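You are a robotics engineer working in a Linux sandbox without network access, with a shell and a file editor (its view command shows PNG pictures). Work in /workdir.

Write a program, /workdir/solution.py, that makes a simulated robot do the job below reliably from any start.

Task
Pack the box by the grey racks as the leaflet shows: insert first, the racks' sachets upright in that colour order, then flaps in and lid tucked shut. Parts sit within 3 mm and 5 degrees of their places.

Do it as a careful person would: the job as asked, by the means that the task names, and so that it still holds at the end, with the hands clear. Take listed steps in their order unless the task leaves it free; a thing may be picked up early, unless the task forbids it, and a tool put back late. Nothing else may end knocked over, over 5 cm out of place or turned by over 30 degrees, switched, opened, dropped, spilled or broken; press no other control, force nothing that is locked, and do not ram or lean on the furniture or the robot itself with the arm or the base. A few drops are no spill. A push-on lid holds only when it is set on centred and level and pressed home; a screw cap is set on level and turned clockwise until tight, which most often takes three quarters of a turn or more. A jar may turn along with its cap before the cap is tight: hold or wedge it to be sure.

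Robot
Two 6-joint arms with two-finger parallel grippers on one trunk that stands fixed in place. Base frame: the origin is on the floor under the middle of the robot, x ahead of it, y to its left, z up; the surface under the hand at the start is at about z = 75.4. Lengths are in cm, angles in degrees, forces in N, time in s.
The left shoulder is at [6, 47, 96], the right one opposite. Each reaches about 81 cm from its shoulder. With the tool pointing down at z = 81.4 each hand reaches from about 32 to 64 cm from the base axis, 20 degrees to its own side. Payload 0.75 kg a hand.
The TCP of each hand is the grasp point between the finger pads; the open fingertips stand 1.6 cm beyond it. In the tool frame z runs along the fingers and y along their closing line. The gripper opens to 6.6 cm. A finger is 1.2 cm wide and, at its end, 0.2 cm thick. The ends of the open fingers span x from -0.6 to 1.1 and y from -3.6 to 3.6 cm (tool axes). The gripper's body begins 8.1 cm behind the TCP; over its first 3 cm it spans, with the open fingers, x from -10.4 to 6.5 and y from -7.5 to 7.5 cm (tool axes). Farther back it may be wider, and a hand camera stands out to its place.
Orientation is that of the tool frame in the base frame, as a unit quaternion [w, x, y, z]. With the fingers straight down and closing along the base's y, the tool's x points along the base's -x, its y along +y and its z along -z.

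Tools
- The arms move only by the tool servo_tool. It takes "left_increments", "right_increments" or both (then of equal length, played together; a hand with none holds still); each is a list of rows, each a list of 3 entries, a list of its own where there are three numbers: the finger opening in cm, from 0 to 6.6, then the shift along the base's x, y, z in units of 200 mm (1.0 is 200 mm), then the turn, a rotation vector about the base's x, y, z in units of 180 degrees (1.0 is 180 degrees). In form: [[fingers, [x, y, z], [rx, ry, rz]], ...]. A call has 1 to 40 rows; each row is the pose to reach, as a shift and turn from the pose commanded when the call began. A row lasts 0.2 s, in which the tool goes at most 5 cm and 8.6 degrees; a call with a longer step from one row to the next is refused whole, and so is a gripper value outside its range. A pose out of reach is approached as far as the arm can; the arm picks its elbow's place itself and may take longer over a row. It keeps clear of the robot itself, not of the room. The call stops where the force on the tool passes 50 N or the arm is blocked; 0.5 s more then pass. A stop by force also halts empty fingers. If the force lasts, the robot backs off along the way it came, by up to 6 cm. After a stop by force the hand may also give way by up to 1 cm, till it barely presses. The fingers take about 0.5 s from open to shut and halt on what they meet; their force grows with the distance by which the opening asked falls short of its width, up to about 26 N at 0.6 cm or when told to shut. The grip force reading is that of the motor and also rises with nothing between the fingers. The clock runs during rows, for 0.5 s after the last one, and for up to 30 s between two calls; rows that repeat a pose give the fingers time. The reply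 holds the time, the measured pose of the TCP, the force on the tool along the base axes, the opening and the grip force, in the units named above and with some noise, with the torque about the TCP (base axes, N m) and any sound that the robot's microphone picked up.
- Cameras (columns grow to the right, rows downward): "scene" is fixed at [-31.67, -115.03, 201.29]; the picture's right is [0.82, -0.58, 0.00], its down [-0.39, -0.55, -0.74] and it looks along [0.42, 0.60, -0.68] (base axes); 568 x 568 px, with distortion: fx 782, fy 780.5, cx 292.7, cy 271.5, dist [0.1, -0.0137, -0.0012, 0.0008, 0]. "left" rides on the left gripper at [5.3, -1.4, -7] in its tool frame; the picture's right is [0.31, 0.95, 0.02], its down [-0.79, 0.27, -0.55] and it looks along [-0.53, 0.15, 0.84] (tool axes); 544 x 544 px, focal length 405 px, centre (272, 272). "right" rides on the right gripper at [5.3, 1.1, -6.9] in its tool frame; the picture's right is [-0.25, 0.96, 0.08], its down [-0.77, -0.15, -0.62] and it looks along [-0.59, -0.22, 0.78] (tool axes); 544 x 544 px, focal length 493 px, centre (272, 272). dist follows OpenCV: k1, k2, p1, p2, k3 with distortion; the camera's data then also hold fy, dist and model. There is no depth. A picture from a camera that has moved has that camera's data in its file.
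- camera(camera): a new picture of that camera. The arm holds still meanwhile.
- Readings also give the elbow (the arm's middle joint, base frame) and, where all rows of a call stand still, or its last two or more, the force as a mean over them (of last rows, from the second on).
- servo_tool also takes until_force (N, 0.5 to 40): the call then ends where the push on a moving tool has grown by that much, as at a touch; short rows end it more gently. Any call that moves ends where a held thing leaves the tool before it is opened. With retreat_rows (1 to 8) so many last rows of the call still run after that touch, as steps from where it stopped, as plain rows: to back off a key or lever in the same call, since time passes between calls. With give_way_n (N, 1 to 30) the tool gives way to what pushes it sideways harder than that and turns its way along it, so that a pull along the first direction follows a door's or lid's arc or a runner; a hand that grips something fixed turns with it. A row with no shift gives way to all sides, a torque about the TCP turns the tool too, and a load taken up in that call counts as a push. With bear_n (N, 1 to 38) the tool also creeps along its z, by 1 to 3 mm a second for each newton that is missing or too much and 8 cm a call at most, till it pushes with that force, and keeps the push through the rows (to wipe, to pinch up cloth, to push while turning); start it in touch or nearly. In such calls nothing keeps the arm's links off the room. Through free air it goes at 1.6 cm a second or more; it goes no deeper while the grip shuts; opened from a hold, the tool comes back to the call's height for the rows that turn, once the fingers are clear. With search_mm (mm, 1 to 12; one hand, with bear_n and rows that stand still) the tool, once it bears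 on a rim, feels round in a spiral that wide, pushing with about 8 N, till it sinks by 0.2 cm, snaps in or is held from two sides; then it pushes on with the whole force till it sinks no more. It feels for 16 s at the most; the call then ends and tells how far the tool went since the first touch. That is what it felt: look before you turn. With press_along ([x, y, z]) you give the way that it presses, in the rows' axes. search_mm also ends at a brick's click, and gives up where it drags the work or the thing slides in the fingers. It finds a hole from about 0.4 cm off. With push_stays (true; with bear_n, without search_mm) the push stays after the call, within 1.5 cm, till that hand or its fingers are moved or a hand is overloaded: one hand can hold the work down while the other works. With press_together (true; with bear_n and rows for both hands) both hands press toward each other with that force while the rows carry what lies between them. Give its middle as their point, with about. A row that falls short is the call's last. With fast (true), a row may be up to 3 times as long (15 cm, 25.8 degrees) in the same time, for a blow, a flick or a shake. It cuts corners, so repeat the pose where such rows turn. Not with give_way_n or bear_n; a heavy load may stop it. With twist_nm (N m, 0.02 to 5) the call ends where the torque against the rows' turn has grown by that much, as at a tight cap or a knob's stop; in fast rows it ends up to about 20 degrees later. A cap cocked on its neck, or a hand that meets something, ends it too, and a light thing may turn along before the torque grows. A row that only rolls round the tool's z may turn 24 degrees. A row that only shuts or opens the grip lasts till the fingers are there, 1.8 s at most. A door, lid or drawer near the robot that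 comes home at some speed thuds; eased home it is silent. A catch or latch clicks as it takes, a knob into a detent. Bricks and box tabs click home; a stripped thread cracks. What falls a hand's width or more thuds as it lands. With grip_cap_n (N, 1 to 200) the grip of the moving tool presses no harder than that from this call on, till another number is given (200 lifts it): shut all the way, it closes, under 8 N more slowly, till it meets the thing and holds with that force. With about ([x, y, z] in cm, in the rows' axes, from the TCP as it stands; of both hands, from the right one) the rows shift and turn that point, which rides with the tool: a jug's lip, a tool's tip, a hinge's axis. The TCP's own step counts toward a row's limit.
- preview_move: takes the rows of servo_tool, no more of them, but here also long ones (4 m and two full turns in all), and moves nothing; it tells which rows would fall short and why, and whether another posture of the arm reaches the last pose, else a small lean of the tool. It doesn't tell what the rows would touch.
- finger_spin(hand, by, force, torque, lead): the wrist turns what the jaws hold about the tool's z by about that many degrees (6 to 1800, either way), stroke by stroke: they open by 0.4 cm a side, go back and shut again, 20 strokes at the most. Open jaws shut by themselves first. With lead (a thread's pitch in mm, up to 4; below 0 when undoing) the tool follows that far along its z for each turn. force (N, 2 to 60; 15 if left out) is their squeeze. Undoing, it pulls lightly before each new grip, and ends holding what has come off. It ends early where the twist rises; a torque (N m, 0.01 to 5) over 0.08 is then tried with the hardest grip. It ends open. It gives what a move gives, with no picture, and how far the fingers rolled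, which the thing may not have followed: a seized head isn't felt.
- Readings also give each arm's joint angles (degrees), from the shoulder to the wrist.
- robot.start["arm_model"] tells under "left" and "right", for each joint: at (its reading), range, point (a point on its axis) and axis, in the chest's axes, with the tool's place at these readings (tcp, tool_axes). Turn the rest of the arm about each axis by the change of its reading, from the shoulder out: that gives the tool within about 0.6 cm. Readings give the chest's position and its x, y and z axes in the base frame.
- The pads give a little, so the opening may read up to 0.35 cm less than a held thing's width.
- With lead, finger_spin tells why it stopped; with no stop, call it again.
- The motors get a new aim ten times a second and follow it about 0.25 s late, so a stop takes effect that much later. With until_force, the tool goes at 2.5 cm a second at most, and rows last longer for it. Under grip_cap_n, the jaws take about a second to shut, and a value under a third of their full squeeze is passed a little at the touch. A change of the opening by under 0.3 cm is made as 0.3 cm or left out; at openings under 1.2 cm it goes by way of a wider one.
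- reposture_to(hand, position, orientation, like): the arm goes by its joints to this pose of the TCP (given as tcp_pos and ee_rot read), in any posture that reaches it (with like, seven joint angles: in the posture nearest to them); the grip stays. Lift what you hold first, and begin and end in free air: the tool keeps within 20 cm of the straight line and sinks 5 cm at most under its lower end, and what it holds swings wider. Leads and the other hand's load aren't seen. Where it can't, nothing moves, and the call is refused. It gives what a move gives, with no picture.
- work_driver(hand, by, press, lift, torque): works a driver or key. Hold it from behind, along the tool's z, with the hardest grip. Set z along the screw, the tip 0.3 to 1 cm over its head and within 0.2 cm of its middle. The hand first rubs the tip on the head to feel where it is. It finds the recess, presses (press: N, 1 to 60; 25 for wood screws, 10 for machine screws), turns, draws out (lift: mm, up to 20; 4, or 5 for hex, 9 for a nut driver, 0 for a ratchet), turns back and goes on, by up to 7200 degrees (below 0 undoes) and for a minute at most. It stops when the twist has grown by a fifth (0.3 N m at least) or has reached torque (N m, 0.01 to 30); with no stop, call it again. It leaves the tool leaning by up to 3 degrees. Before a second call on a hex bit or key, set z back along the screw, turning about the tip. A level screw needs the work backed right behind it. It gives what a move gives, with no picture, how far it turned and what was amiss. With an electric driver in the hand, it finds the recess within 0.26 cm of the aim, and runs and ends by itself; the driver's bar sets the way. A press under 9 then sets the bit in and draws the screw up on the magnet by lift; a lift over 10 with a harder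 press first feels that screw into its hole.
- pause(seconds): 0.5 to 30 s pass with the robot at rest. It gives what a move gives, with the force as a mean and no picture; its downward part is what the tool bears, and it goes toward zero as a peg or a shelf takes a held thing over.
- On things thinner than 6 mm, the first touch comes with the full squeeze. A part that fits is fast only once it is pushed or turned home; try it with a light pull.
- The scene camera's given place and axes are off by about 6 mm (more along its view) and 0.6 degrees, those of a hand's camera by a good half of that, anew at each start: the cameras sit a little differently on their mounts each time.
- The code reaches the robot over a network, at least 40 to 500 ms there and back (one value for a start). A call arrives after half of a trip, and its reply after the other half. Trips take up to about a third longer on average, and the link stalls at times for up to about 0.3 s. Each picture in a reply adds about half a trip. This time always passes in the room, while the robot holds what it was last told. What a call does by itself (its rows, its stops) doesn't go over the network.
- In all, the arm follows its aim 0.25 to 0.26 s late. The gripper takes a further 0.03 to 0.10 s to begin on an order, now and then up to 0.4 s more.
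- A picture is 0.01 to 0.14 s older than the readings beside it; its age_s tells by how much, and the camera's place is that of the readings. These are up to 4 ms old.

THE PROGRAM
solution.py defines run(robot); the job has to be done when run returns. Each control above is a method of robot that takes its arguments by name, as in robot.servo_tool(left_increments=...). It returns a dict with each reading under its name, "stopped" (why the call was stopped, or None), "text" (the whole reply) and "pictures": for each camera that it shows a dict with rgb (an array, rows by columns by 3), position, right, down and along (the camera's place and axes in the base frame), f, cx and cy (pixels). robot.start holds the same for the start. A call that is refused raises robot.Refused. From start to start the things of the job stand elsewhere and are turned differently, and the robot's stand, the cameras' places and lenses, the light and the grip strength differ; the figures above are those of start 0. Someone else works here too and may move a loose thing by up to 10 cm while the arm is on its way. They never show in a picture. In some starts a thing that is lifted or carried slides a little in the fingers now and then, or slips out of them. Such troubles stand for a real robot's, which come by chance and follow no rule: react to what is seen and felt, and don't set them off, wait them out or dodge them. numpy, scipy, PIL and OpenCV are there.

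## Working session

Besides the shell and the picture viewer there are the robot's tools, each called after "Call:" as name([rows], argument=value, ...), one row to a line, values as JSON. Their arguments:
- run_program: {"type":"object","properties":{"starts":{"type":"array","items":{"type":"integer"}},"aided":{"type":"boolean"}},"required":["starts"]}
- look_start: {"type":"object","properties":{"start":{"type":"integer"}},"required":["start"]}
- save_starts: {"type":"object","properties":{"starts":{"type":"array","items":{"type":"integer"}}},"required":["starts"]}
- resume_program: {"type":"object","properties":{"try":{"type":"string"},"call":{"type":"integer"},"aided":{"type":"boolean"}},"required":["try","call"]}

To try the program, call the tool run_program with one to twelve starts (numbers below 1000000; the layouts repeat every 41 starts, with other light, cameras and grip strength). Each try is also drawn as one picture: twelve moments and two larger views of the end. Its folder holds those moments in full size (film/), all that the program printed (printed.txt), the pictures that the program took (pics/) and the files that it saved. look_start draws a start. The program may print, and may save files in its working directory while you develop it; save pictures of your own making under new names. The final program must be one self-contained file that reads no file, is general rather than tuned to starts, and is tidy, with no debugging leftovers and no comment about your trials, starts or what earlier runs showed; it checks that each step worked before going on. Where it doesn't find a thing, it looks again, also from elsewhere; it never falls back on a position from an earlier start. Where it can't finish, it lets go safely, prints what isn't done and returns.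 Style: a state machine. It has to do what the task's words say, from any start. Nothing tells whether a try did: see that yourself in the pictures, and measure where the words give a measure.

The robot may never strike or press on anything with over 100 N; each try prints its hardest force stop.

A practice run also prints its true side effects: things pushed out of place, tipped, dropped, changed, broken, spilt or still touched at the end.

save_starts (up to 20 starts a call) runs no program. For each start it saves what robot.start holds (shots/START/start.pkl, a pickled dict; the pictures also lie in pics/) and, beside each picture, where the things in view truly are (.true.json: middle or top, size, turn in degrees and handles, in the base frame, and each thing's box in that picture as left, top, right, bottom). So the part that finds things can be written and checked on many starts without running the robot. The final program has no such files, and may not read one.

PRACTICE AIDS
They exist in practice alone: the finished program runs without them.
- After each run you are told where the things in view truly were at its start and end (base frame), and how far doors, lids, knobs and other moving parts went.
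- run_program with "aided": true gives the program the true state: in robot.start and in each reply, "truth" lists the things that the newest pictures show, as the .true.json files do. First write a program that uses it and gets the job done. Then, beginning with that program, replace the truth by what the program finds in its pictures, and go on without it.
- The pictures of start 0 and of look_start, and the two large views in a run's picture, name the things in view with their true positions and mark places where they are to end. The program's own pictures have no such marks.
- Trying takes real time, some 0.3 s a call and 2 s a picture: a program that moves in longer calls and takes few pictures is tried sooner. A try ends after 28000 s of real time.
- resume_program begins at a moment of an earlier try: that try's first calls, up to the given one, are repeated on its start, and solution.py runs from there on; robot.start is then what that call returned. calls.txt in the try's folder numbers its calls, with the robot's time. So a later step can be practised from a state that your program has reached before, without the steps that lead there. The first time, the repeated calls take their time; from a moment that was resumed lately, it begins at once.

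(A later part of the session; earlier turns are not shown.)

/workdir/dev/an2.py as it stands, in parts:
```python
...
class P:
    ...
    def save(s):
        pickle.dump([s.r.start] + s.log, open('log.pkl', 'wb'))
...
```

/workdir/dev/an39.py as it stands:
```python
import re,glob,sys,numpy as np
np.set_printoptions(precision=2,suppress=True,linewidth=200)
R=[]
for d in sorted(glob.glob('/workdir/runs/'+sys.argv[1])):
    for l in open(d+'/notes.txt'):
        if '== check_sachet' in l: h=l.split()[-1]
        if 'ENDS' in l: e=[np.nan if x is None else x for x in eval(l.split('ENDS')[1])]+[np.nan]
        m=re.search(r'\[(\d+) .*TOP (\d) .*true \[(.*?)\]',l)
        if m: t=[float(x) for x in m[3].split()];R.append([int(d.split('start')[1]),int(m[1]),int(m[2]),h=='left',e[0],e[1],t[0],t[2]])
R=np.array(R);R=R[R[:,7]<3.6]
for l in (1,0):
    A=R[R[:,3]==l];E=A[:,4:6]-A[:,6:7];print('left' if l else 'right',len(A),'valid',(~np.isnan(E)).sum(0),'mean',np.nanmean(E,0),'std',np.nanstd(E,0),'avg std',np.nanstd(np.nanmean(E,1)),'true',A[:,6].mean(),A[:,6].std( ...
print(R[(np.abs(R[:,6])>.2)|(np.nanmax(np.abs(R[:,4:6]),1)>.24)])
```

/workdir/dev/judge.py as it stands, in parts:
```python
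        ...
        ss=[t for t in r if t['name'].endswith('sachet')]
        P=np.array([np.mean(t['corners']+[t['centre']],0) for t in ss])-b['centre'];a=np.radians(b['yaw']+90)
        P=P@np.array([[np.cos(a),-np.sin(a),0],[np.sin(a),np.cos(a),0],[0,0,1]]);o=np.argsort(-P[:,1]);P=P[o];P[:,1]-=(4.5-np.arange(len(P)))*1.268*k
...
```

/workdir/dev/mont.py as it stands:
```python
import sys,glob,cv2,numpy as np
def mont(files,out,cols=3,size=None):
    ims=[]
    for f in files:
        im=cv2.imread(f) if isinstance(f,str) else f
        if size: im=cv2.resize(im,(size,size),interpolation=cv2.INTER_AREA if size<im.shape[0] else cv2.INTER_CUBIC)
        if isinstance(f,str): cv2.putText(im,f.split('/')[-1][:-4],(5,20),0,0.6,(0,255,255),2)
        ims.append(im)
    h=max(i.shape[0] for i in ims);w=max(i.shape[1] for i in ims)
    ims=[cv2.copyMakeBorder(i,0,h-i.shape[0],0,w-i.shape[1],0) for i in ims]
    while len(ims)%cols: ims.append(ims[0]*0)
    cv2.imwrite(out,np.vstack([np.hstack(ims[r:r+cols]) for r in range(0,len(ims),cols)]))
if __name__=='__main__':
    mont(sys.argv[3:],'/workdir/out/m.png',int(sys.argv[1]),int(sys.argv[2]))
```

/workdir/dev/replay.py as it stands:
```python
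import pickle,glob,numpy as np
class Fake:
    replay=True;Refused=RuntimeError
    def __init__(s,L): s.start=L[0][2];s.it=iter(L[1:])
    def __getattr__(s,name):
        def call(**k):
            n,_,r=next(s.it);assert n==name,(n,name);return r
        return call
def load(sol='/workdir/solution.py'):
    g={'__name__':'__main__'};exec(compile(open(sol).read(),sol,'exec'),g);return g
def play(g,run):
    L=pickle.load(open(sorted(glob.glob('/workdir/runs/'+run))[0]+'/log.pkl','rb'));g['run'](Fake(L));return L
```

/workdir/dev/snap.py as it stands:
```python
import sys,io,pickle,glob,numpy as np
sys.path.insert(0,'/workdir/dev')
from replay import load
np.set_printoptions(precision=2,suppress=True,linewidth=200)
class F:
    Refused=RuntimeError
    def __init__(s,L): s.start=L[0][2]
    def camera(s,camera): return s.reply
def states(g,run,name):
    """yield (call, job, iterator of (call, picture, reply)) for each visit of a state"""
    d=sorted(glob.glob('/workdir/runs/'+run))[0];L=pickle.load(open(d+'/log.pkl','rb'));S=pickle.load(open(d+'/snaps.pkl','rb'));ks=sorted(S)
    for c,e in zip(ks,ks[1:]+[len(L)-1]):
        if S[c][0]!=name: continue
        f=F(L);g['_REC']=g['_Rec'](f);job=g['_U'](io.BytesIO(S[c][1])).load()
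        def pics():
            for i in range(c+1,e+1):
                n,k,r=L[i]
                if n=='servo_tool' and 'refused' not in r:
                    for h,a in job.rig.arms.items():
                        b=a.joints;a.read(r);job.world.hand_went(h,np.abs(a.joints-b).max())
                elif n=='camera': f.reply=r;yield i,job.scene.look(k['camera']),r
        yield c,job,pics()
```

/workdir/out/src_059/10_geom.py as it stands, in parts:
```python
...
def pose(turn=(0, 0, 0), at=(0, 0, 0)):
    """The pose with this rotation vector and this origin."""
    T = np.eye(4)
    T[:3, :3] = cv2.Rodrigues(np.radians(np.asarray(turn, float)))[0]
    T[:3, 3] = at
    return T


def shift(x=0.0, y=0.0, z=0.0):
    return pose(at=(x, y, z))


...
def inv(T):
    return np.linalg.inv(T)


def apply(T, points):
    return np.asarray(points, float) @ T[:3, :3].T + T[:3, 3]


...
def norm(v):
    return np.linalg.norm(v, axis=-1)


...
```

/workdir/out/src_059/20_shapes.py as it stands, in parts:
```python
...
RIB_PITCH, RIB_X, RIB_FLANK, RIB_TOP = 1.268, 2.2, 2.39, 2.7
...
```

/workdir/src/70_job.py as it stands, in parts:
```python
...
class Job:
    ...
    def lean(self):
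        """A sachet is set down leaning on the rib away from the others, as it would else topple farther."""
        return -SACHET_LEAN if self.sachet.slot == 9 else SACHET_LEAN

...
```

```bash
cd /workdir && sed -i "s/np.mean(t\['corners'\]+\[t\['centre'\]\],0) for t in ss/t['centre'] for t in ss/" dev/judge.py && python3 dev/judge.py 060 | cut -c1-60; grep -h -E "flaps -?1 " runs/060*/notes.txt | cut -d' ' -f6- | tr '\n' ';'; echo; awk '/^class Closing/,/^class Planner/' src/50_plan.py; for s in 206 207 208 209 210 213 214 216; do grep -A7 "== fold_flaps" runs/060_start$s/notes.txt | grep TELL | awk 'NR%4==1||NR%4==2' | sed 's/lid.*lean//' | cut -c1-150; done
```

```text
205 BAD max x 0.16 y -0.26 r 0.26 ang [124   1   0  10] 
206 OK  max x 0.18 y 0.17 r 0.25 ang [2 2 2 8] set_sachet:12
207 BAD max x -0.28 y -0.21 r 0.35 ang [ 1  1  0 10] set_sac
208 BAD max x 0.43 y 0.21 r 0.43 ang [ 1  1  1 62] place_box
209 OK  max x -0.21 y -0.23 r 0.25 ang [ 1  1  0 10] place_b
210 OK  max x -0.31 y -0.24 r 0.33 ang [ 1  1  0 10] set_sac
211 BAD max x 0.13 y 0.27 r 0.29 ang [125   1   0  10] place
212 BAD max x 0.22 y -0.27 r 0.28 ang [125   1   0  10] RELI
213 OK  max x 0.12 y 0.15 r 0.17 ang [ 1  1  0 10] place_box
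214 BAD max x 0.37 y -0.20 r 0.41 ang [ 1  1  0 10] 
215 BAD max x -0.29 y -16.39 r 16.40 ang [124 118 136  62] p
216 OK  max x -0.20 y -0.27 r 0.31 ang [ 1  1  0 10] set_sac
mean [ 0.01 -0.04  0.01] std [0.12 0.13 0.03]
1 0.63 0.66;-1 0.77 0.52;1 0.61 0.52;1 0.77 0.18;-1 0.77 0.14;1 0.59 0.71;-1 0.60 0.41;1 0.66 0.70;1 0.78 0.09;-1 0.79 0.46;1 0.78 0.38;-1 0.77 0.10;1 0.77 0.24;-1 0.79 0.07;1 0.58 0.62;-1 0.79 0.48;1 0.62 0.57;1 0.75 0.07;-1 0.74 0.42;1 0.57 0.54;-1 0.66 0.35;1 0.59 0.69;-1 0.59 0.27;1 0.64 0.44;1 0.58 0.72;-1 0.62 0.51;1 0.64 0.64;1 0.79 0.09;-1 0.77 0.41;1 0.79 0.17;-1 0.79 0.23;1 0.78 0.08;-1 0.78 0.11;
class Closing:
    """The tool poses for closing a box. Places are nominal and in the box's axes."""

    RIGHT_TURN = rot_x(25) @ pointing(-15, 35)
    FLANK = (1.2, -1.15, -0.55)

    def __init__(self, box, scale):
        self.box, self.scale = box, scale
        self.line = np.clip(3 - box[1, 3], -1, 3)    # along which the two hands work against each other

    def touch(self, place, turn, point):
        """The tool pose with this turn that puts a point of the tool at the place."""
        return self.box @ shift(*self.scale * np.array(place)) @ turn @ inv(shift(*point))

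    def straddle(self, hand, place, opening, lean, pitch):
        """One finger behind the other, the near one at the place, the hand leaning toward the robot."""
        turn = rot_y(-lean) @ pointing(-90 * SIDE[hand], pitch)
        return self.touch(place, turn, (0.76, -SIDE[hand] * opening / 2, 1.6))

    def flap(self, hand, y, z):
        """Shut fingertips by the flap on the hand's own side."""
        if hand == "left":
            return self.straddle(hand, (-2.6, y + np.clip(z - 7.1, 0, 0.7), z), 0, 15, 30)
        return self.touch((-3, -y, z), self.RIGHT_TURN, (0.76, 0, 1.6))

    def flap_sweep(self, hand):
        return [self.flap(hand, y, z) for y, z in ((9.8, 7.9), (7.2, 8.0), (6.3, 7.8), (5.8, 7.2), (5.7, 6.4))]

    def hook(self, angle, radius=7.0, y=6.9):
        """The open left hand, its far finger behind the side edge of the lid at this angle."""
        turn = pointing(-90 - np.clip(yaw_of(self.box) - 5, 0, 20), 42)
        return self.touch(apply(lid_pose(angle), [-radius, y, 0]), turn, (0, 3.3, -1))

    def drawing(self, opening, lean, z=6.7, y=5.8):
        """The left hand's near finger on its flap and the far one behind the lid."""
        return self.straddle("left", (-1.4, y, z), opening, lean, 20)

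    def over_lid(self, y, z):
        return self.touch((-1.5, -y, z), self.RIGHT_TURN, FINGERTIPS)

    def astride(self, x, z, lean, opening=TUCK_OPENING, aside=0.0):
        """The right hand's near finger before the tuck flap and the far one over the lid."""
        return self.straddle("right", (x, self.line - 1.2 - aside, z), opening, lean, 38)

    def backstop(self, yaw, behind, aside=0.0, above=0.0):
        """The left hand's shut fingers, their flank by the lid's hinge."""
        return self.touch(LID_HINGE + (behind, self.line + aside, above), pointing(yaw, 40), self.FLANK)

    def extremes(self):
        return {"left": [self.hook(127), self.backstop(-95, 2)],
                "right": [self.flap("right", 10, 11), self.astride(-7.4, 13, 9), self.astride(-4.8, 6.6, 0)]}


class Planner:
[476 844s]   TELL l [-2.59  5.73  6.96]  15 [40.6, -0.8, 78.4] -90.00 0 thud, thud flaps -0.00 -0.00
[476 844s]   TELL r [-2.71 -5.94  6.97]  -122 [40.6, -0.8, 78.4] -90.00 0 thud, thud flaps -0.00 -0.00
[469 902s]   TELL l [-3.2   9.8   6.48]  15 [37.1, -5.9, 78.7] -98.00 0  flaps 130.90 61.20
[469 902s]   TELL r [-3.83 -1.97  6.32]  -125 [37.1, -5.9, 78.7] -98.00 0  flaps 130.90 61.20
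[487 952s]   TELL l [-2.65  6.05  6.68]  15 [37.2, -5.9, 78.7] -98.00 0 thud, thud flaps -0.00 -0.00
[487 952s]   TELL r [-2.88 -5.64  6.75]  -121 [37.2, -5.9, 78.7] -98.00 0 thud, thud flaps -0.00 -0.00
[437 684s]   TELL l [-2.63  6.54  6.83]  15 [37.6, 9.6, 78.2] -53.00 0 thud, thud flaps -0.00 -0.00
[437 684s]   TELL r [-2.84 -5.43  6.9 ]  -123 [37.6, 9.6, 78.2] -53.00 0 thud, thud flaps -0.00 -0.00
[505 828s]   TELL l [-3.14  5.44  6.89]  15 [47.8, 3.7, 77.8] -77.00 0 thud, thud flaps -0.00 -0.00
[505 828s]   TELL r [-3.63 -5.92  6.91]  -124 [47.8, 3.7, 77.8] -77.00 0 thud, thud flaps -0.00 -0.00
[438 675s]   TELL l [-2.11  9.72  7.4 ]  15 [41.8, 4.1, 78.4] -62.00 0  flaps 150.00 54.10
[438 675s]   TELL r [-3.48 -1.5   6.31]  -128 [41.8, 4.1, 78.4] -62.00 0  flaps 150.00 54.10
[456 720s]   TELL l [-2.16  5.5   6.89]  15 [42.0, 4.2, 78.3] -61.00 0 thud, thud flaps -0.00 -0.00
[456 720s]   TELL r [-2.16 -6.4   6.9 ]  -123 [42.0, 4.2, 78.3] -61.00 0 thud, thud flaps -0.00 -0.00
[502 826s]   TELL l [-2.3   9.46  7.47]  16 [42.1, -4.5, 78.6] -92.00 0  flaps 150.00 60.00
[502 826s]   TELL r [-3.87 -1.69  6.38]  -128 [42.1, -4.5, 78.6] -92.00 0  flaps 150.00 60.00
[520 873s]   TELL l [-2.31  5.51  6.72]  15 [42.2, -4.5, 78.6] -93.00 0 thud, thud flaps -0.00 -0.00
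[520 873s]   TELL r [-2.61 -6.14  6.82]  -122 [42.2, -4.5, 78.6] -93.00 0 thud, thud flaps -0.00 -0.00
[414 726s]   TELL l [-2.3   6.09  6.9 ]  15 [36.1, 1.8, 78.1] -85.00 0 thud, thud flaps -0.00 -0.00
[414 726s]   TELL r [-2.78 -5.26  6.99]  -122 [36.1, 1.8, 78.1] -85.00 0 thud, thud flaps -0.00 -0.00
[446 699s]   TELL l [-1.95  5.47  6.97]  15 [39.4, 0.3, 78.0] -90.00 0 thud, thud flaps -0.00 -0.00
[446 699s]   TELL r [-2.36 -6.04  7.04]  -123 [39.4, 0.3, 78.0] -90.00 0 thud, thud flaps -0.00 -0.00
```

```bash
cd /workdir && python3 - <<'EOF'
import pickle
L=pickle.load(open('runs/060_start214/log.pkl','rb'))
r=[r for _,_,r in L if r.get('truth')][-1]['truth']
print([t for t in r if t['name'].endswith('sachet')][0]);print([t for t in r if t['name'].endswith('insert')][0])
EOF
for s in 205 206 207 212 214 216; do grep SACHETS runs/060_start$s/notes.txt | sed -n '1p;$p' | cut -c1-260; done; python3 dev/an39.py '060*'
```

```text
{'name': 'orange sachet', 'centre': [35.7, 7.3, 78.2], 'corners': [[31.3, 6.8, 81.0], [40.1, 7.3, 81.0], [40.1, 7.8, 75.4], [31.2, 7.2, 75.4]], 'top_z': 81.0}
{'name': 'slotted insert', 'centre': [35.7, 1.9, 76.5], 'size': [12.8, 9.3, 2.6], 'yaw': -86.0, 'tilt': 0, 'foot_top_z': [75.2, 77.8]}
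[401 771s]   SACHETS 0(0.00 0.06 nan) 1(0.02 0.13 2) 2(-0.06 0.11 nan) 3(0.07 0.09 nan) 4(-0.01 -0.04 -2) 5(-0.09 -0.06 nan) 6(0.03 0.02 nan) 7(-0.04 0.09 nan) 8(0.08 0.17 9) 9(-0.00 0.15 7) ins [-0.2  -0.1   1.52]
[474 970s]   SACHETS 0(-0.00 -0.05 nan) 1(-0.02 0.03 nan) 2(-0.05 -0.09 -0) 3(0.03 -0.02 nan) 4(0.01 -0.04 nan) 5(-0.02 -0.16 -0) 6(0.16 -0.09 nan) 7(-0.06 -0.01 nan) 8(0.12 0.17 8) 9(0.10 0.04 8) ins [-0.1  -0.1   1.52]
[471 821s]   SACHETS 0(0.00 -0.05 nan) 1(-0.10 -0.07 nan) 2(0.00 -0.09 nan) 3(0.00 -0.02 nan) 4(-0.10 -0.04 nan) 5(-0.10 -0.16 nan) 6(-0.10 -0.08 nan) 7(0.00 -0.11 -5) 8(0.00 0.07 8) 9(-0.30 -0.05 nan) ins [0.   0.1  1.52]
[538 992s]   SACHETS 0(0.00 -0.05 nan) 1(0.02 -0.07 nan) 2(0.04 0.01 nan) 3(0.17 0.09 4) 4(-0.01 -0.04 nan) 5(0.01 -0.16 -8) 6(0.03 0.01 -0) 7(0.16 -0.11 -7) 8(0.18 0.17 8) 9(-0.00 0.04 nan) ins [0.1  0.   1.52]
[464 878s]   SACHETS 0(-0.00 -0.06 -2) 1(0.01 0.00 -1) 2(0.12 0.08 4) 3(0.16 -0.06 nan) 4(0.08 -0.01 5) 5(0.09 0.05 5) 6(0.03 -0.11 nan) 7(0.06 -0.14 -3) 8(0.14 0.13 8) 9(-0.31 -0.09 nan) ins [-0.02  0.1   1.52]
[545 1102s]   SACHETS 0(0.00 -0.11 -1) 1(0.03 -0.04 nan) 2(0.15 0.04 5) 3(0.20 -0.08 nan) 4(0.02 0.07 5) 5(0.05 0.04 7) 6(-0.00 -0.09 -0) 7(-0.05 -0.23 -5) 8(0.15 0.06 8) 9(-0.28 -0.31 -11) ins [-0.01  0.1   1.52]
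[406 729s]   SACHETS 0(-0.10 -0.13 -7) 1(-0.02 -0.13 -7) 2(-0.05 -0.14 -7) 3(0.13 -0.15 -7) 4(0.01 -0.05 -4) 5(-0.01 -0.15 -8) 6(0.07 -0.06 -5) 7(0.04 -0.17 -5) 8(0.22 0.13 7) 9(-0.00 0.03 nan) ins [-0.1   0.    1.57]
[478 914s]   SACHETS 0(-0.13 -0.14 -8) 1(-0.14 -0.06 -6) 2(-0.07 -0.10 -7) 3(0.10 -0.15 -7) 4(0.09 -0.07 -5) 5(0.04 -0.19 -8) 6(0.03 -0.11 -6) 7(0.10 -0.15 -5) 8(0.22 0.11 6) 9(-0.02 0.02 nan) ins [-0.12 -0.08  1.57]
[409 704s]   SACHETS 0(0.26 -0.06 -3) 1(-0.04 -0.03 nan) 2(-0.05 -0.02 nan) 3(0.05 -0.02 nan) 4(0.04 -0.01 nan) 5(-0.07 -0.09 -6) 6(0.02 -0.09 -5) 7(-0.18 -0.06 -6) 8(0.03 0.13 10) 9(-0.18 0.06 7) ins [-0.01 -0.1   1.46]
[480 874s]   SACHETS 0(0.37 -0.07 -5) 1(-0.01 0.06 -1) 2(0.11 0.07 nan) 3(0.13 0.07 nan) 4(0.13 -0.02 nan) 5(0.04 -0.10 -7) 6(0.16 -0.10 -6) 7(-0.02 -0.07 -5) 8(0.11 0.13 9) 9(-0.08 0.05 7) ins [-0.01 -0.1   1.46]
[441 677s]   SACHETS 0(0.00 -0.07 nan) 1(0.00 -0.11 -6) 2(0.10 -0.15 -4) 3(0.10 -0.09 nan) 4(0.10 -0.13 nan) 5(0.00 -0.17 -4) 6(0.10 -0.21 -4) 7(0.10 0.05 7) 8(0.10 0.11 8) 9(0.00 -0.03 6) ins [ 0.   -0.1   1.58]
[506 834s]   SACHETS 0(-0.20 0.04 nan) 1(-0.13 -0.11 -8) 2(-0.05 -0.05 -4) 3(-0.07 0.01 nan) 4(0.01 -0.03 -2) 5(-0.12 -0.17 -5) 6(-0.04 -0.11 -6) 7(-0.05 0.15 6) 8(0.02 0.10 7) 9(-0.10 0.06 7) ins [-0.1  -0.1   1.58]
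left 66 valid [62 51] mean [-0.05  0.02] std [0.09 0.05] avg std 0.07507321196730424 true 0.01575757575757576 0.11179066755189722
right 67 valid [53 56] mean [ 0.07 -0.02] std [0.06 0.05] avg std 0.05406322745352618 true -0.04328358208955224 0.11212184283581847
[[206.   436.     9.     0.    -0.26  -0.33  -0.3    3.32]
 [206.   468.     9.     0.    -0.25  -0.26  -0.3    3.32]
 [207.   433.     9.     0.    -0.14  -0.24  -0.23   3.32]
 [207.   461.     9.     0.      nan  -0.38  -0.31   3.32]
 [209.   116.     0.     1.    -0.34  -0.26  -0.36   3.21]
 [209.   456.     9.     0.      nan  -0.26  -0.17   3.21]
 [210.   370.     8.     1.    -0.32    nan  -0.04   3.16]
 [211.   408.     9.     1.     0.38    nan   0.3    3.39]
 [211.   457.     9.     1.     0.27    nan   0.3    3.39]
 [213.   275.     3.     0.     0.29   0.22   0.22   3.35]
 [215.   271.     4.     1.    -0.25   0.05   0.     3.32]
 [215.   367.     7.     0.     0.21   0.24   0.15   3.32]
 [216.   116.     0.     1.     0.29   0.28   0.3    3.38]]/workdir/dev/an39.py:12: RuntimeWarning: Mean of empty slice
  A=R[R[:,3]==l];E=A[:,4:6]-A[:,6:7];print('left' if l else 'right',len(A),'valid',(~np.isnan(E)).sum(0),'mean',np.nanmean(E,0),'std',np.nanstd(E,0),'avg std',np.nanstd(np.nanmean(E,1)),'true',A[:,6].mean(),A[:,6].std())
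/workdir/dev/an39.py:13: RuntimeWarning: All-NaN slice encountered
  print(R[(np.abs(R[:,6])>.2)|(np.nanmax(np.abs(R[:,4:6]),1)>.24)])
```

```bash
cd /workdir/dev && cat > an43.py <<'EOF'
from snap import *
g=load();globals().update({k:v for k,v in g.items() if not k.startswith('__')})
R=[]
for d in sorted(sum((glob.glob('/workdir/runs/'+a) for a in sys.argv[1:]),[])):
    L=pickle.load(open(d+'/log.pkl','rb'));S=pickle.load(open(d+'/snaps.pkl','rb'))
    g['_REC']=g['_Rec'](F(L))
    def at(i,slot):
        while not L[i][2].get('truth'): i-=1
        tr=L[i][2]['truth'];b=[t for t in tr if t['name']=='variety box'];n=[t for t in tr if t['name'].endswith('insert')]
        if not b: return [np.nan]*5
        b=b[0];k=b['size'][0]/14;B=pose((0,0,b['yaw']+90),b['centre'])@shift(z=-3.3*k);y=(4.5-slot)*RIB_PITCH*k+(apply(inv(B),n[0]['centre'])[1] if n else 0)
        cs=min((apply(inv(B),t['corners']+[t['centre']]) for t in tr if t['name'].endswith('sachet')),key=lambda a:norm(a[4]-[0,y,3.7]));lo=cs[:4][np.argsort(cs[:4,2])]
        ok=np.abs(lo[:,2]-cs[4,2]).min()>2.3
        return [cs[4,0],cs[4,2]-3.3*k,cs[4,1]-y,lo[:2,1].mean()-y if ok else np.nan,lo[2:,1].mean()-y if ok else np.nan]
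    for c in sorted(S):
        if S[c][0]!='release_sachet' or c+4>=len(L): continue
        job=g['_U'](io.BytesIO(S[c][1])).load();s=job.sachet.slot
        R.append([int(d.split('start')[1]),c,s,job.hand=='left',job.pitch]+at(c,s)+at(c+4,s)+at(len(L)-1,s))
R=np.array(R);np.save('/workdir/out/lean.npy',R)
print('slot n | held x z yc yb yt | released | end')
for s in range(10):
    A=R[(R[:,2]==s)&(np.abs(R[:,11])<.2)&(np.abs(R[:,12])<.5)];print(s,len(A),np.nanmean(A[:,5:],0));print('    ',np.nanstd(A[:,5:],0))
print(R[(R[:,2]%9==0)][:,[0,1,2,3,4,5,6,7,10,12]])
EOF
python3 an43.py '060*' 2>/dev/null
```

```text
slot n | held x z yc yb yt | released | end
0 14 [ 0.    0.44 -0.06  0.21 -0.34 -0.03  0.01 -0.07  0.21 -0.41 -0.02  0.01 -0.01  0.08 -0.15]
     [0.08 0.29 0.06 0.16 0.03 0.15 0.03 0.05 0.11 0.11 0.19 0.03 0.1  0.18 0.31]
1 12 [-0.04  0.18 -0.08  0.18 -0.39 -0.04  0.01 -0.1   0.23 -0.4  -0.04  0.01 -0.04  0.21 -0.34]
     [0.05 0.21 0.06 0.2  0.07 0.07 0.03 0.04 0.14 0.08 0.09 0.03 0.07 0.13 0.18]
2 12 [-0.02  0.14 -0.07  0.   -0.37  0.01  0.01 -0.05  0.15 -0.27  0.02  0.01 -0.   -0.02 -0.04]
     [0.06 0.09 0.04 0.06 0.05 0.06 0.03 0.05 0.19 0.15 0.13 0.03 0.11 0.22 0.44]
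3 13 [ 0.04  0.13 -0.08  0.18 -0.46  0.03  0.01 -0.08  0.25 -0.45  0.02  0.01 -0.04  0.21 -0.42]
     [0.09 0.16 0.08 0.17 0.11 0.11 0.03 0.07 0.07 0.08 0.12 0.03 0.11 0.15 0.27]
4 12 [-0.04  0.16 -0.08  0.24 -0.36 -0.02  0.01 -0.05  0.14 -0.38 -0.01  0.01 -0.03  0.05 -0.23]
     [0.07 0.09 0.06 0.11 0.15 0.11 0.03 0.07 0.17 0.25 0.1  0.03 0.08 0.22 0.36]
5 12 [-0.02  0.14 -0.13  0.21 -0.42  0.01  0.01 -0.11  0.19 -0.4   0.02  0.01 -0.09  0.14 -0.32]
     [0.09 0.11 0.05 0.11 0.11 0.09 0.03 0.06 0.14 0.23 0.05 0.03 0.1  0.21 0.31]
6 12 [ 0.01  0.15 -0.1   0.11 -0.41  0.02  0.01 -0.08  0.16 -0.43  0.03  0.01 -0.02  0.02 -0.11]
     [0.06 0.12 0.08 0.13 0.12 0.06 0.03 0.07 0.1  0.07 0.1  0.03 0.09 0.19 0.37]
7 13 [-0.    0.12 -0.13  0.14 -0.41 -0.    0.01 -0.11  0.16 -0.44  0.    0.01  0.05 -0.08  0.16]
     [0.07 0.09 0.08 0.13 0.08 0.09 0.03 0.06 0.1  0.12 0.12 0.03 0.14 0.22 0.46]
8 12 [ 0.03  0.14 -0.12  0.19 -0.48  0.03  0.01 -0.1   0.2  -0.49  0.08  0.01  0.12 -0.25  0.5 ]
     [0.08 0.09 0.08 0.13 0.09 0.07 0.03 0.04 0.07 0.1  0.13 0.03 0.04 0.06 0.12]
9 17 [-0.01  0.51  0.01 -0.16  0.23 -0.07  0.01  0.04 -0.29  0.37 -0.08  0.01 -0.   -0.11 -0.03]
     [0.1  0.26 0.09 0.15 0.08 0.18 0.02 0.07 0.1  0.06 0.12 0.02 0.15 0.24 0.64]
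[[205.   105.     0.     1.    20.    -0.1    0.1   -0.05   0.    -0.04]
 [205.   389.     9.     1.    20.     0.     0.2    0.05  -0.     0.15]
 [206.   106.     0.     1.    20.    -0.1    0.1   -0.05   0.    -0.05]
 [206.   398.     9.     0.    20.     0.     0.4    0.05  -0.1    0.05]
 [206.   426.     9.     0.    20.     0.     0.8   -0.15  -0.3   -0.05]
 [206.   458.     9.     0.    20.     0.     0.9   -0.05  -0.3   -0.05]
 [207.   109.     0.     1.    20.    -0.     0.3   -0.06   0.01  -0.04]
 [207.   397.     9.     0.    20.    -0.21   0.4    0.02  -0.13   0.02]
 [207.   424.     9.     0.    20.     0.     0.7   -0.16  -0.23   0.1 ]
 [207.   452.     9.     0.    20.     0.     0.9   -0.04  -0.31  -0.09]
 [208.   106.     0.     1.    20.     0.09   0.1   -0.05   0.05  -0.07]
 [208.   386.     9.     0.    20.    -0.19   0.3    0.13  -0.19   0.13]
 [209.   107.     0.     1.    20.    -0.03   0.7   -0.05  -0.36  -0.09]
 [209.   136.     0.     1.    20.     0.03   0.5   -0.03  -0.09  -0.11]
 [209.   447.     9.     0.    20.    -0.07   0.6    0.03  -0.17   0.05]
 [210.   108.     0.     0.    40.    -0.02   0.8   -0.22  -0.11  -0.09]
 [210.   421.     9.     0.    20.     0.16   0.3    0.05   0.07   0.05]
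 [211.   114.     0.     0.    35.    -0.1    0.8   -0.07  -0.2   -0.07]
 [211.   399.     9.     1.    35.     0.1    0.6   -0.03   0.3   -0.03]
 [211.   440.     9.     1.    40.    -0.     0.9   -0.03   0.3    0.06]
 [211.   482.     9.     1.    45.     0.12   0.7    0.24   0.11   0.14]
 [212.   104.     0.     1.    20.    -0.     0.2   -0.13  -0.    -0.13]
 [212.   394.     9.     0.    20.    -0.1    0.2   -0.07  -0.     0.03]
 [213.   169.     0.     1.    20.     0.1    0.2    0.03  -0.09  -0.07]
 [213.   485.     9.     0.    20.     0.11   0.3    0.07   0.01   0.07]
 [214.   107.     0.     1.    20.     0.07   0.8   -0.05   0.17   0.04]
 [214.   397.     9.     0.    20.    -0.08   0.4    0.05  -0.18   0.06]
 [215.   117.     0.     1.    20.    -0.11   0.1   -0.02  -0.11  -0.  ]
 [216.   107.     0.     1.    20.     0.1    0.7   -0.07   0.3   -0.07]
 [216.   138.     0.     1.    20.     0.1    0.7   -0.07   0.    -0.17]
 [216.   429.     9.     0.    20.    -0.1    0.1   -0.03   0.    -0.03]]
```

```bash
cd /workdir && grep -h " TOP [89]" runs/060*/notes.txt | sed 's/ins.*//' | cut -c1-110 | awk '{print}' | head -50; grep -n -B6 "TROUBLE the box can't" runs/060_start211/notes.txt | cut -c1-170
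```

```text
[366 702s]   TOP 8 [-0.01 -0.04] q [0.22 0.28] true [ 0.08 -0.03  3.32   nan] 
[398 761s]   TOP 9 [-0.01  0.33] q [0.2  0.23] true [-0.    0.15  3.32  6.7 ] 
[376 657s]   TOP 8 [ 0.01 -0.06] q [0.17 0.16] true [ 0.   -0.13  3.32   nan] 
[407 710s]   TOP 9 [-0.06  0.65] q [0.16 0.17] true [-0.1   0.05  3.32  7.24] 
[436 758s]   TOP 9 [-0.29  0.39] q [0.15 0.13] true [-0.3  -0.05  3.32   nan] 
[468 811s]   TOP 9 [-0.24  0.55] q [0.1  0.17] true [-0.3  -0.05  3.32   nan] 
[374 710s]   TOP 8 [ 0.06 -0.16] q [0.18 0.43] true [ 0.11 -0.08  3.32 -3.93] 
[406 771s]   TOP 9 [-0.17  0.65] q [0.25 0.19] true [-0.13  0.02  3.32  7.26] 
[433 818s]   TOP 9 [-0.2   0.65] q [0.21 0.26] true [-0.23  0.1   3.32  6.33] 
[461 868s]   TOP 9 [-0.34  0.43] q [0.44 0.13] true [-0.31 -0.09  3.32   nan] 
[364 559s]   TOP 8 [ 0.18 -0.28] q [0.41 0.44] true [ 0.09 -0.12  3.35 -6.47] 
[395 605s]   TOP 9 [-0.13  0.43] q [ 0.14 -0.  ] true [-0.19  0.13  3.35  3.05] 
[429 654s]   TOP 9 [0.   0.37] q [0.15 0.  ] true [-0.19  0.13  3.35  3.05] 
[423 683s]   TOP 8 [ 0.01 -0.2 ] q [0.25 0.45] true [ 0.06 -0.1   3.21   nan] 
[456 736s]   TOP 9 [-0.24  0.07] q [0.15 0.  ] true [-0.17  0.05  3.21   nan] 
[497 796s]   TOP 9 [0.   0.23] q [ 0.15 -0.  ] true [-0.17  0.05  3.21   nan] 
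[370 560s]   TOP 8 [-0.25 -0.02] q [0.12 0.29] true [-0.04 -0.1   3.16   nan] 
[399 600s]   TOP 8 [-0.12  0.03] q [0.09 0.23] true [-0.13 -0.06  3.16   nan] 
[430 645s]   TOP 9 [0.09 0.59] q [0.22 0.28] true [0.07 0.05 3.16 7.74] 
[378 650s]   TOP 8 [ 0.07 -0.5 ] q [0.46 0.57] true [ 0.   -0.14  3.39 -8.53] 
[408 700s]   TOP 9 [ 0.29 -0.02] q [0.37 0.5 ] true [ 0.3  -0.03  3.39   nan] 
[457 786s]   TOP 9 [0.21 0.29] q [0.19 0.38] true [0.3  0.06 3.39  nan] 
[516 898s]   TOP 9 [-0.07  0.65] q [0.07 0.27] true [-0.01  0.05  3.39   nan] 
[581 992s]   TOP 9 [-0.07  0.61] q [0.05 0.21] true [-0.01  0.05  3.39   nan] 
[642 1078s]   TOP 9 [-0.06  0.59] q [0.05 0.18] true [-0.01  0.05  3.39   nan] 
[371 664s]   TOP 8 [-0.1 -0.4] q [0.23 0.47] true [ 0.12 -0.17  3.37 -6.66] 
[403 720s]   TOP 9 [-0.03 -0.  ] q [0.28 0.09] true [-0.    0.03  3.37   nan] 
[462 745s]   TOP 8 [ 0.07 -0.4 ] q [0.35 0.21] true [-0.01 -0.13  3.35 -7.14] 
[494 795s]   TOP 9 [ 0.08 -0.04] q [0.23 0.17] true [0.01 0.07 3.35  nan] 
[372 637s]   TOP 8 [-0.02 -0.04] q [0.24 0.28] true [ 0.01 -0.07  3.16   nan] 
[406 695s]   TOP 9 [-0.07  0.49] q [0.22 0.31] true [-0.18  0.06  3.16  6.6 ] 
[425 704s]   TOP 8 [0.   0.65] q [0.11 0.1 ] true [-0.29  0.14  4.62   nan] 
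[490 791s]   TOP 8 [0.   0.63] q [0.09 0.1 ] true [-0.29  0.14  4.62   nan] 
[541 867s]   TOP 8 [0.   0.65] q [0.1  0.09] true [-0.29  0.14  4.62   nan] 
[595 943s]   TOP 8 [0.   0.65] q [0.11 0.1 ] true [-0.29  0.14  4.62   nan] 
[642 1011s]   TOP 8 [0.   0.65] q [0.09 0.09] true [-0.29  0.14  4.62   nan] 
[687 1078s]   TOP 8 [0.   0.65] q [0.1  0.09] true [-0.29  0.14  4.62   nan] 
[734 1148s]   TOP 8 [0.   0.65] q [0.1 0.1] true [-0.29  0.14  4.62   nan] 
[402 615s]   TOP 8 [-0.05  0.02] q [0.12 0.31] true [ 0.   -0.09  3.38   nan] 
[438 669s]   TOP 9 [-0.09  0.45] q [0.15 0.1 ] true [ 0.   -0.03  3.38  6.29] 
406-[440 753s] == release_sachet 9 left
407-[443 758s]   TRACE test ctl [0.22 0.11 2.97] roll 0 true [0.3  0.06 3.39  nan] prev [0.16 7.61] [38.5, -1.0, 79.4] -88.00 0
408-[444 760s] == check_sachet 9 left
409-[446 762s]   measure box left FAIL -> [39.04 -0.2  -0.6 ] z 76.16 k 1.027
410-[446 762s]   measure box left FAIL -> [39.04 -0.2  -0.6 ] z 76.16 k 1.027
411-[446 762s]   search box 0.62
412:[446 762s] TROUBLE the box can't be seen
--
453-[488 839s]   measure box left FAIL -> [38.69 -1.02  1.93] z 76.17 k 1.027
454-[488 839s]   measure box left 0.75 85 [-0.07 -0.06 -0.06 -0.4   0.07 -0.56] -> [38.66 -1.02  1.44] z 76.16 k 1.027
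455-[488 839s]   ribs 0.79 18 [ 0.01 -0.05  0.   -0.   -0.    0.18]
456-[490 844s]   measure box left FAIL -> [38.66 -1.02  1.44] z 76.16 k 1.027
457-[490 844s]   measure box left FAIL -> [38.66 -1.02  1.44] z 76.16 k 1.027
458-[490 844s]   search box 0.61
459:[490 844s] TROUBLE the box can't be seen
```

```bash
cd /workdir && cat dev/show.py; python3 - <<'EOF'
import pickle,cv2,numpy as np
ims=[]
for s,cs in ((208,(392,394,395)),(211,(446,513,515)),(215,(422,424,425))):
    L=pickle.load(open(f'runs/060_start{s}/log.pkl','rb'))
    for c in cs:
        while L[c][0]!='camera': c+=1
        im=np.ascontiguousarray(list(L[c][2]['pictures'].values())[0]['rgb'][...,::-1]).copy()
        for m in L[c][2].get('marks',[]):
            for u in m: cv2.circle(im,tuple(int(round(v)) for v in u),1,(0,255,0),-1)
        cv2.putText(im,f'{s} {c}',(5,20),0,.7,(0,255,255),2);ims.append(im)
cv2.imwrite('out/m.png',np.vstack([np.hstack(ims[i:i+3]) for i in (0,3,6)]))
EOF
```

```text
# show.py run cols size call... : hand pictures of the given calls, turned upright
import sys,pickle,glob,cv2,numpy as np
sys.path.insert(0,'/workdir/dev')
from mont import mont
d=sorted(glob.glob('/workdir/runs/'+sys.argv[1]+'*'))[0]
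L=pickle.load(open(d+'/log.pkl','rb'));ims=[]
for c in sys.argv[4:]:
    c=int(c)
    while not L[c][2].get('pictures'): c+=1
    for n,p in L[c][2]['pictures'].items():
        im=np.ascontiguousarray(np.asarray(p['rgb'],np.uint8)[...,::-1])
        for j,m in enumerate(L[c][2].get('marks',[])):
            for u in m: cv2.circle(im,tuple(np.rint(u*8).astype(int).tolist()),7,[(0,255,0),(255,255,0),(255,0,255)][j%3],-1,cv2.LINE_AA,3)
        if n!='scene': im=np.ascontiguousarray(im[::-1,::-1])
        cv2.putText(im,f'{c} {n}',(5,25),0,0.8,(0,255,255),2);ims.append(im)
mont(ims,'/workdir/out/m.png',int(sys.argv[2]),int(sys.argv[3]))
```

View /workdir/out/m.png

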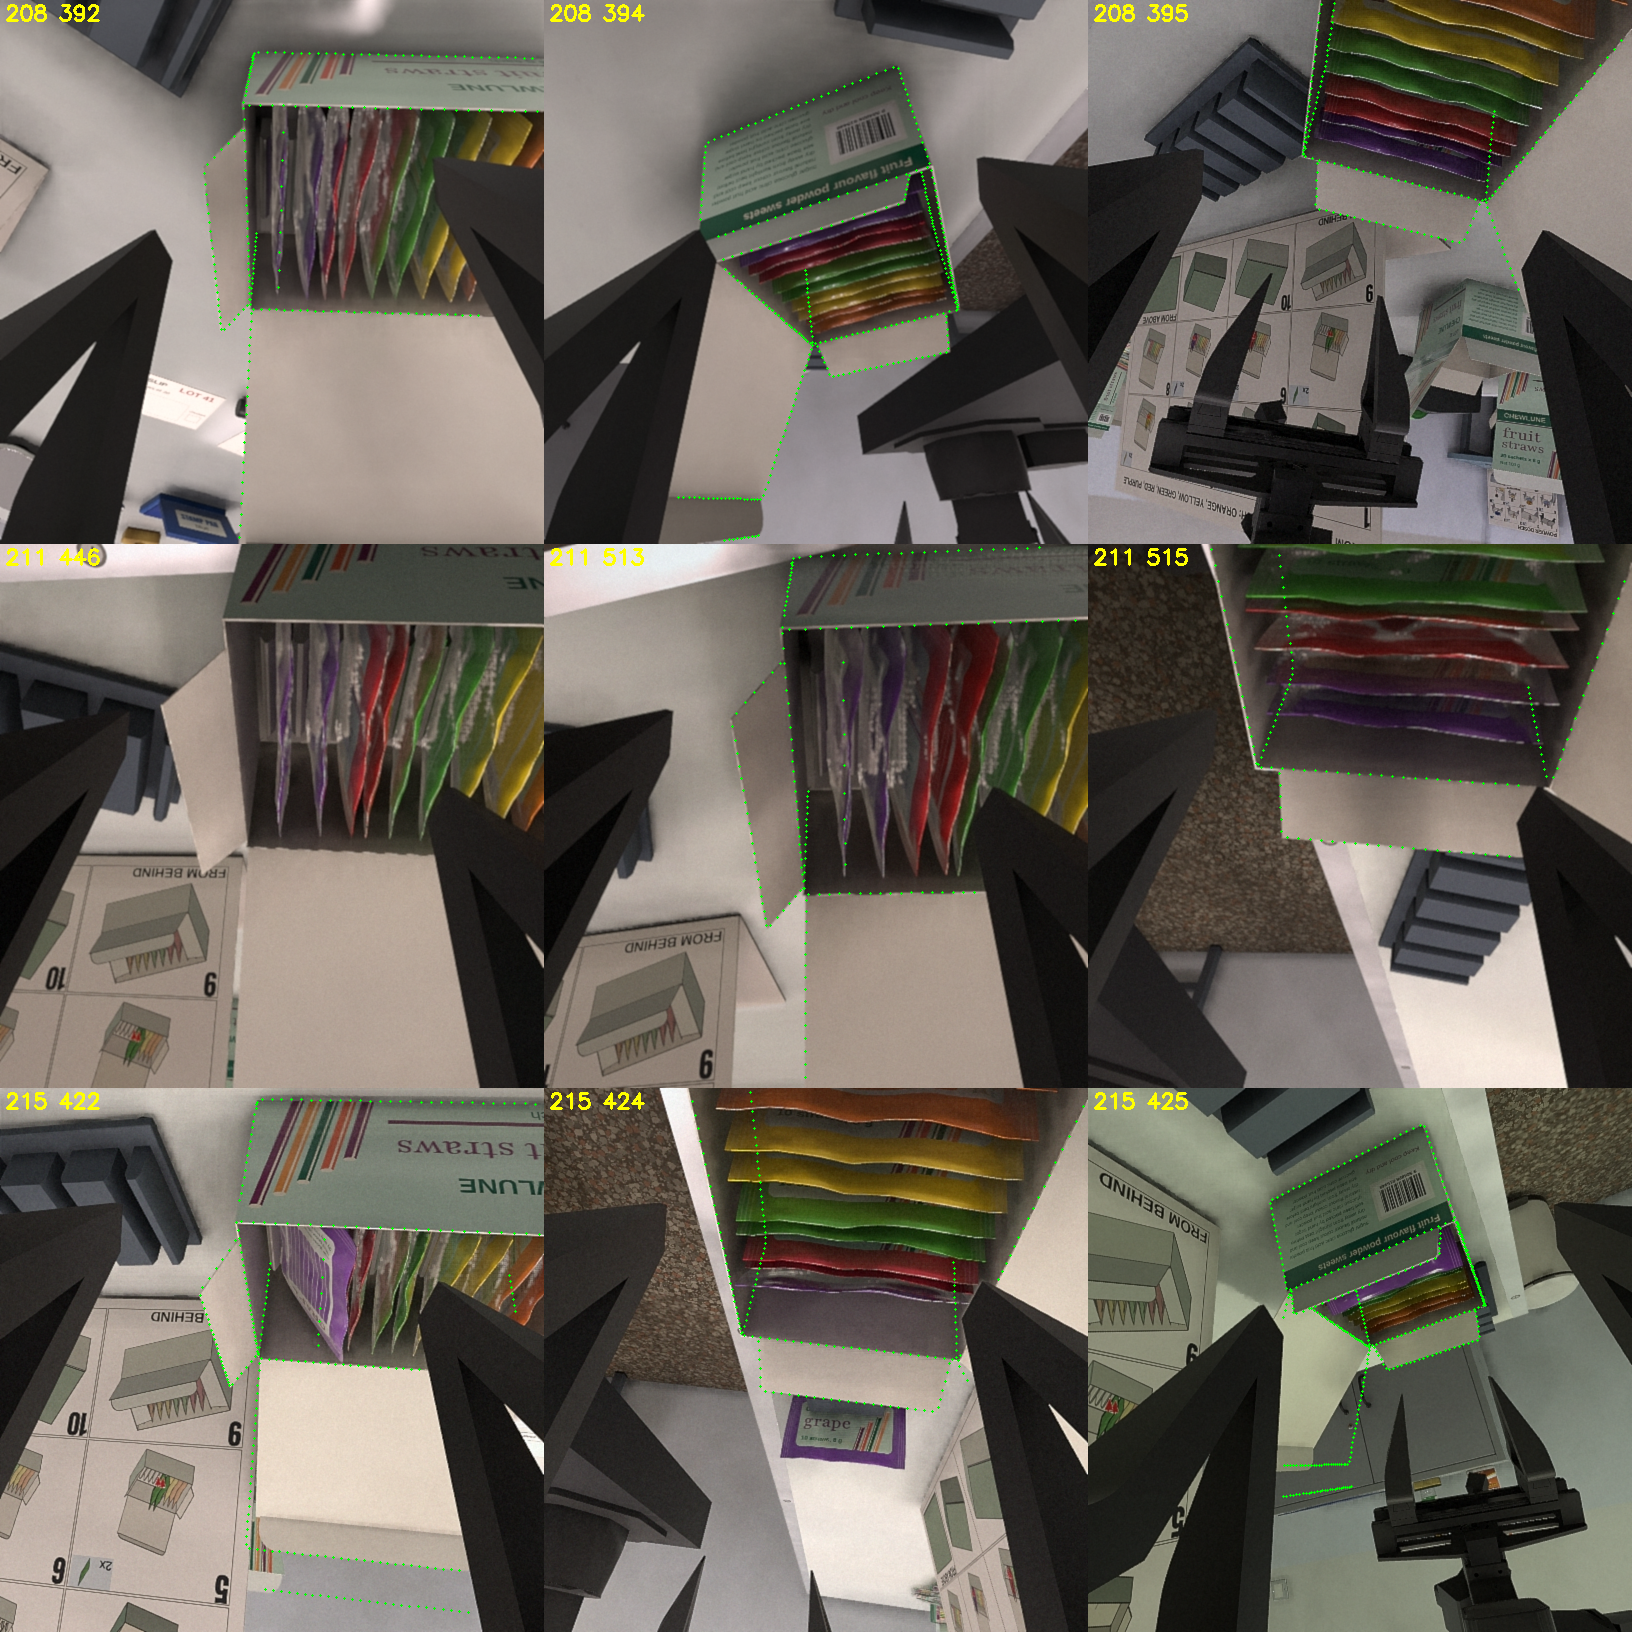

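```bash
cd /workdir && cat dev/nt.sh; python3 - <<'EOF'
import pickle
L=pickle.load(open('runs/060_start215/log.pkl','rb'));p=None
for i,(n,k,r) in enumerate(L):
    T={t['name']:t for t in r.get('truth',[])}
    if 'variety box lid' in T and 'variety box' in T:
        b=T['variety box'];v=(round(T['variety box lid']['now']),b['centre'],b['yaw'],b['tilt'])
        if p is None or abs(v[0]-p[0])>1 or max(abs(x-y) for x,y in zip(v[1],p[1]))>0.25: print(i,n,[x for x in k if 'incr' in x],v);p=v
EOF
grep -n -E "TROUBLE|TIGHT" runs/060_start215/notes.txt | head -5 | cut -c1-150
```

```text
# nt.sh run from to [grep-v pattern]
awk -v a=$2 -v b=$3 '{c=substr($1,2)+0} c>=a&&c<=b' runs/$1/notes.txt | grep -v "${4:-measure\|ribs}" | sed 's/np.float64//g; s/\([0-9]\.[0-9][0-9]\)[0-9]*/\1/g; s/  */ /g; s/ [0-9]*s\]//; s/\[ /[/g' | cut -c1-170
17 servo_tool ['right_increments'] (115, [46.9, -1.5, 78.2], -104.0, 0)
48 servo_tool ['right_increments'] (115, [38.8, -2.2, 78.6], -95.0, 1)
50 servo_tool ['right_increments'] (115, [38.7, -2.1, 78.2], -95.0, 0)
69 servo_tool ['left_increments'] (121, [38.7, -2.1, 78.2], -95.0, 0)
71 servo_tool ['left_increments'] (135, [39.2, -1.9, 78.2], -98.0, 0)
72 servo_tool ['left_increments'] (139, [39.2, -1.9, 78.2], -98.0, 0)
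73 servo_tool ['left_increments'] (148, [39.2, -1.9, 78.2], -98.0, 0)
75 servo_tool ['left_increments'] (133, [39.1, -1.8, 78.2], -98.0, 0)
78 servo_tool ['left_increments'] (135, [39.0, -1.8, 78.2], -97.0, 0)
118 servo_tool ['left_increments'] (135, [38.9, -1.4, 78.2], -98.0, 0)
227 servo_tool ['left_increments'] (136, [39.1, -1.7, 78.4], -97.0, 2)
228 servo_tool ['left_increments'] (137, [39.5, -1.2, 79.8], -97.0, 14)
229 servo_tool ['left_increments'] (134, [39.2, 0.7, 82.5], -98.0, 54)
230 servo_tool ['left_increments'] (133, [38.9, -0.4, 82.2], -100.0, 45)
231 servo_tool ['left_increments'] (133, [38.8, -1.6, 81.8], -100.0, 37)
232 servo_tool ['left_increments'] (133, [38.9, -2.3, 81.8], -98.0, 37)
233 servo_tool ['left_increments'] (135, [38.4, -6.2, 78.2], -98.0, 0)
419 servo_tool ['left_increments'] (135, [38.6, -5.8, 78.2], -95.0, 0)
41:[58 109s] TROUBLE the insert isn't under the hand
51:[68 129s]   TIGHT travel left 29.04
58:[77 145s]   TIGHT travel left 10.64
215:[236 397s] TROUBLE the box has moved
456:[479 770s] TROUBLE the purple sachet is neither in its slot nor in its rack
```

```bash
cd /workdir && sh dev/nt.sh 060_start215 36 80 ribs | cut -c1-140; sh dev/nt.sh 060_start215 216 232; python3 dev/show.py 060_start215 3 520 58 66 72 222 224 236
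```

```text
[37 rack left 0.80 [-0. 0. 0. -0. 0. 0.]
[37 sachet left 0 0.71 49.54
[37 sachet left 1 0.70 1.73
[37 sachet left 2 0.62 -75.15
[37 sachet left 3 0.84 18.90
[37 sachet left 4 0.83 94.68
[39 rack right 0.77 [0. 0. 0. -0. 0. -5.]
[39 sachet right 0 0.86 94.76
[39 sachet right 1 0.85 43.58
[39 sachet right 2 0.82 -5.08
[39 sachet right 3 0.50 -57.91
[39 sachet right 4 0.63 23.11
[39 ['orange', 'yellow', 'green', 'red', 'purple'] ['ol', 'or', 'yl', 'yr', 'gl', 'gr', 'rl', 'rr', 'pl', 'pr']
[39 == place_box
[39 plan right [39. -2.] -5.00
[42 measure box right 0.86 436 [0.03 -0.04 0. 0.22 -0.2 -0.01] -> [47.19 -1.32 -14.15] z 74.74 k 1.01
[44 measure box right 0.87 161 [-0.11 0.04 -0. 0.05 -0.03 -0.01] -> [47.19 -1.3 -14.01] z 74.79 k 1.01
[46 settle r 0 [-0.02 0.07 0.07]
[53 measure box right 0.85 453 [0.04 0.16 -0.05 0.01 -0.13 -0.25] -> [39. -1.86 -5.24] z 74.82 k 1.00
[54 == take_insert
[56 search insert 0.80
[56 measure insert left 0.85 563 [-0.09 -0.02 -0.03 0.03 0.25 0.29] -> [54.6 18.12 -6.63] z 74.84 k 1.00
[58 measure insert left FAIL -> [54.6 18.12 -6.63] z 74.84 k 1.00
[58 TROUBLE the insert isn't under the hand
[58 == recover
[63 measure box right 0.85 445 [0. 0.02 -0.01 0. -0.1 -0.02] -> [38.98 -1.85 -5.21] z 74.85 k 1.00
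[64 == place_box
[64 == take_insert
[66 search insert 0.73
[66 measure insert left FAIL -> [54.59 18.11 -6.63] z 74.85 k 1.00
[66 measure insert left 0.85 438 [-0.04 0.03 -0.04 -0.07 0.04 0.07] -> [53.89 9.74 -6.65] z 74.84 k 1.00
[68 search insert 0.81
[68 measure insert left 0.85 585 [0.07 0. 0.02 0.06 0.19 -0.01] -> [53.97 9.72 -6.57] z 74.86 k 1.00
[68 TIGHT travel left 29.04
[70 measure insert left 0.88 435 [0. -0.04 -0. -0.03 -0.01 -0.18] -> [53.98 9.71 -6.67] z 74.87 k 1.00
[72 settle l 0 [0.04 -0.1 0.16]
[73 settle l 0 [0.01 0.02 -0.02]
[74 width 5.68 5.67 pitch 20
[75 == set_insert
[77 measure box right 0.89 291 [0.27 0.19 0.14 -0.02 0.15 -1.98] -> [39. -1.75 -6.14] z 75.07 k 1.00
[77 TIGHT travel left 10.64
[79 settle l 0 [-0.05 0.07 0.02]
[80 held left 0.81 [0.08 0.07 0. -0.25 0.02 0.16]
[80 measure box left FAIL -> [39. -1.75 -6.14] z 75.07 k 1.00
[80 measure box left FAIL -> [39. -1.75 -6.14] z 75.07 k 1.00
[220 ENDS [(0.03), (-0.14)]
[220 TOP 3 [-0.09 -0.22] q [0.63 0.47] true [-0.07 -0.11 3.32 -5.77] ins [-0.02 0.08]
[220 == take_sachet 4 left
[223 sight 0.84 [0. -0.08 0. -0. -0. 1. ]
[225 sight 0.32 [0.01 -0.22 -0. -0. -0. -1. ]
[228 settle l 0 [0.43 -0.18 1.23]
[229 settle l 1 [-0.05 0.36 -1.28]
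[230 settle l 2 [-0.06 0.21 -0.27]
[231 settle l 3 [-0.03 0.08 -0.03]
[232 pitch 20 width 0.25
```

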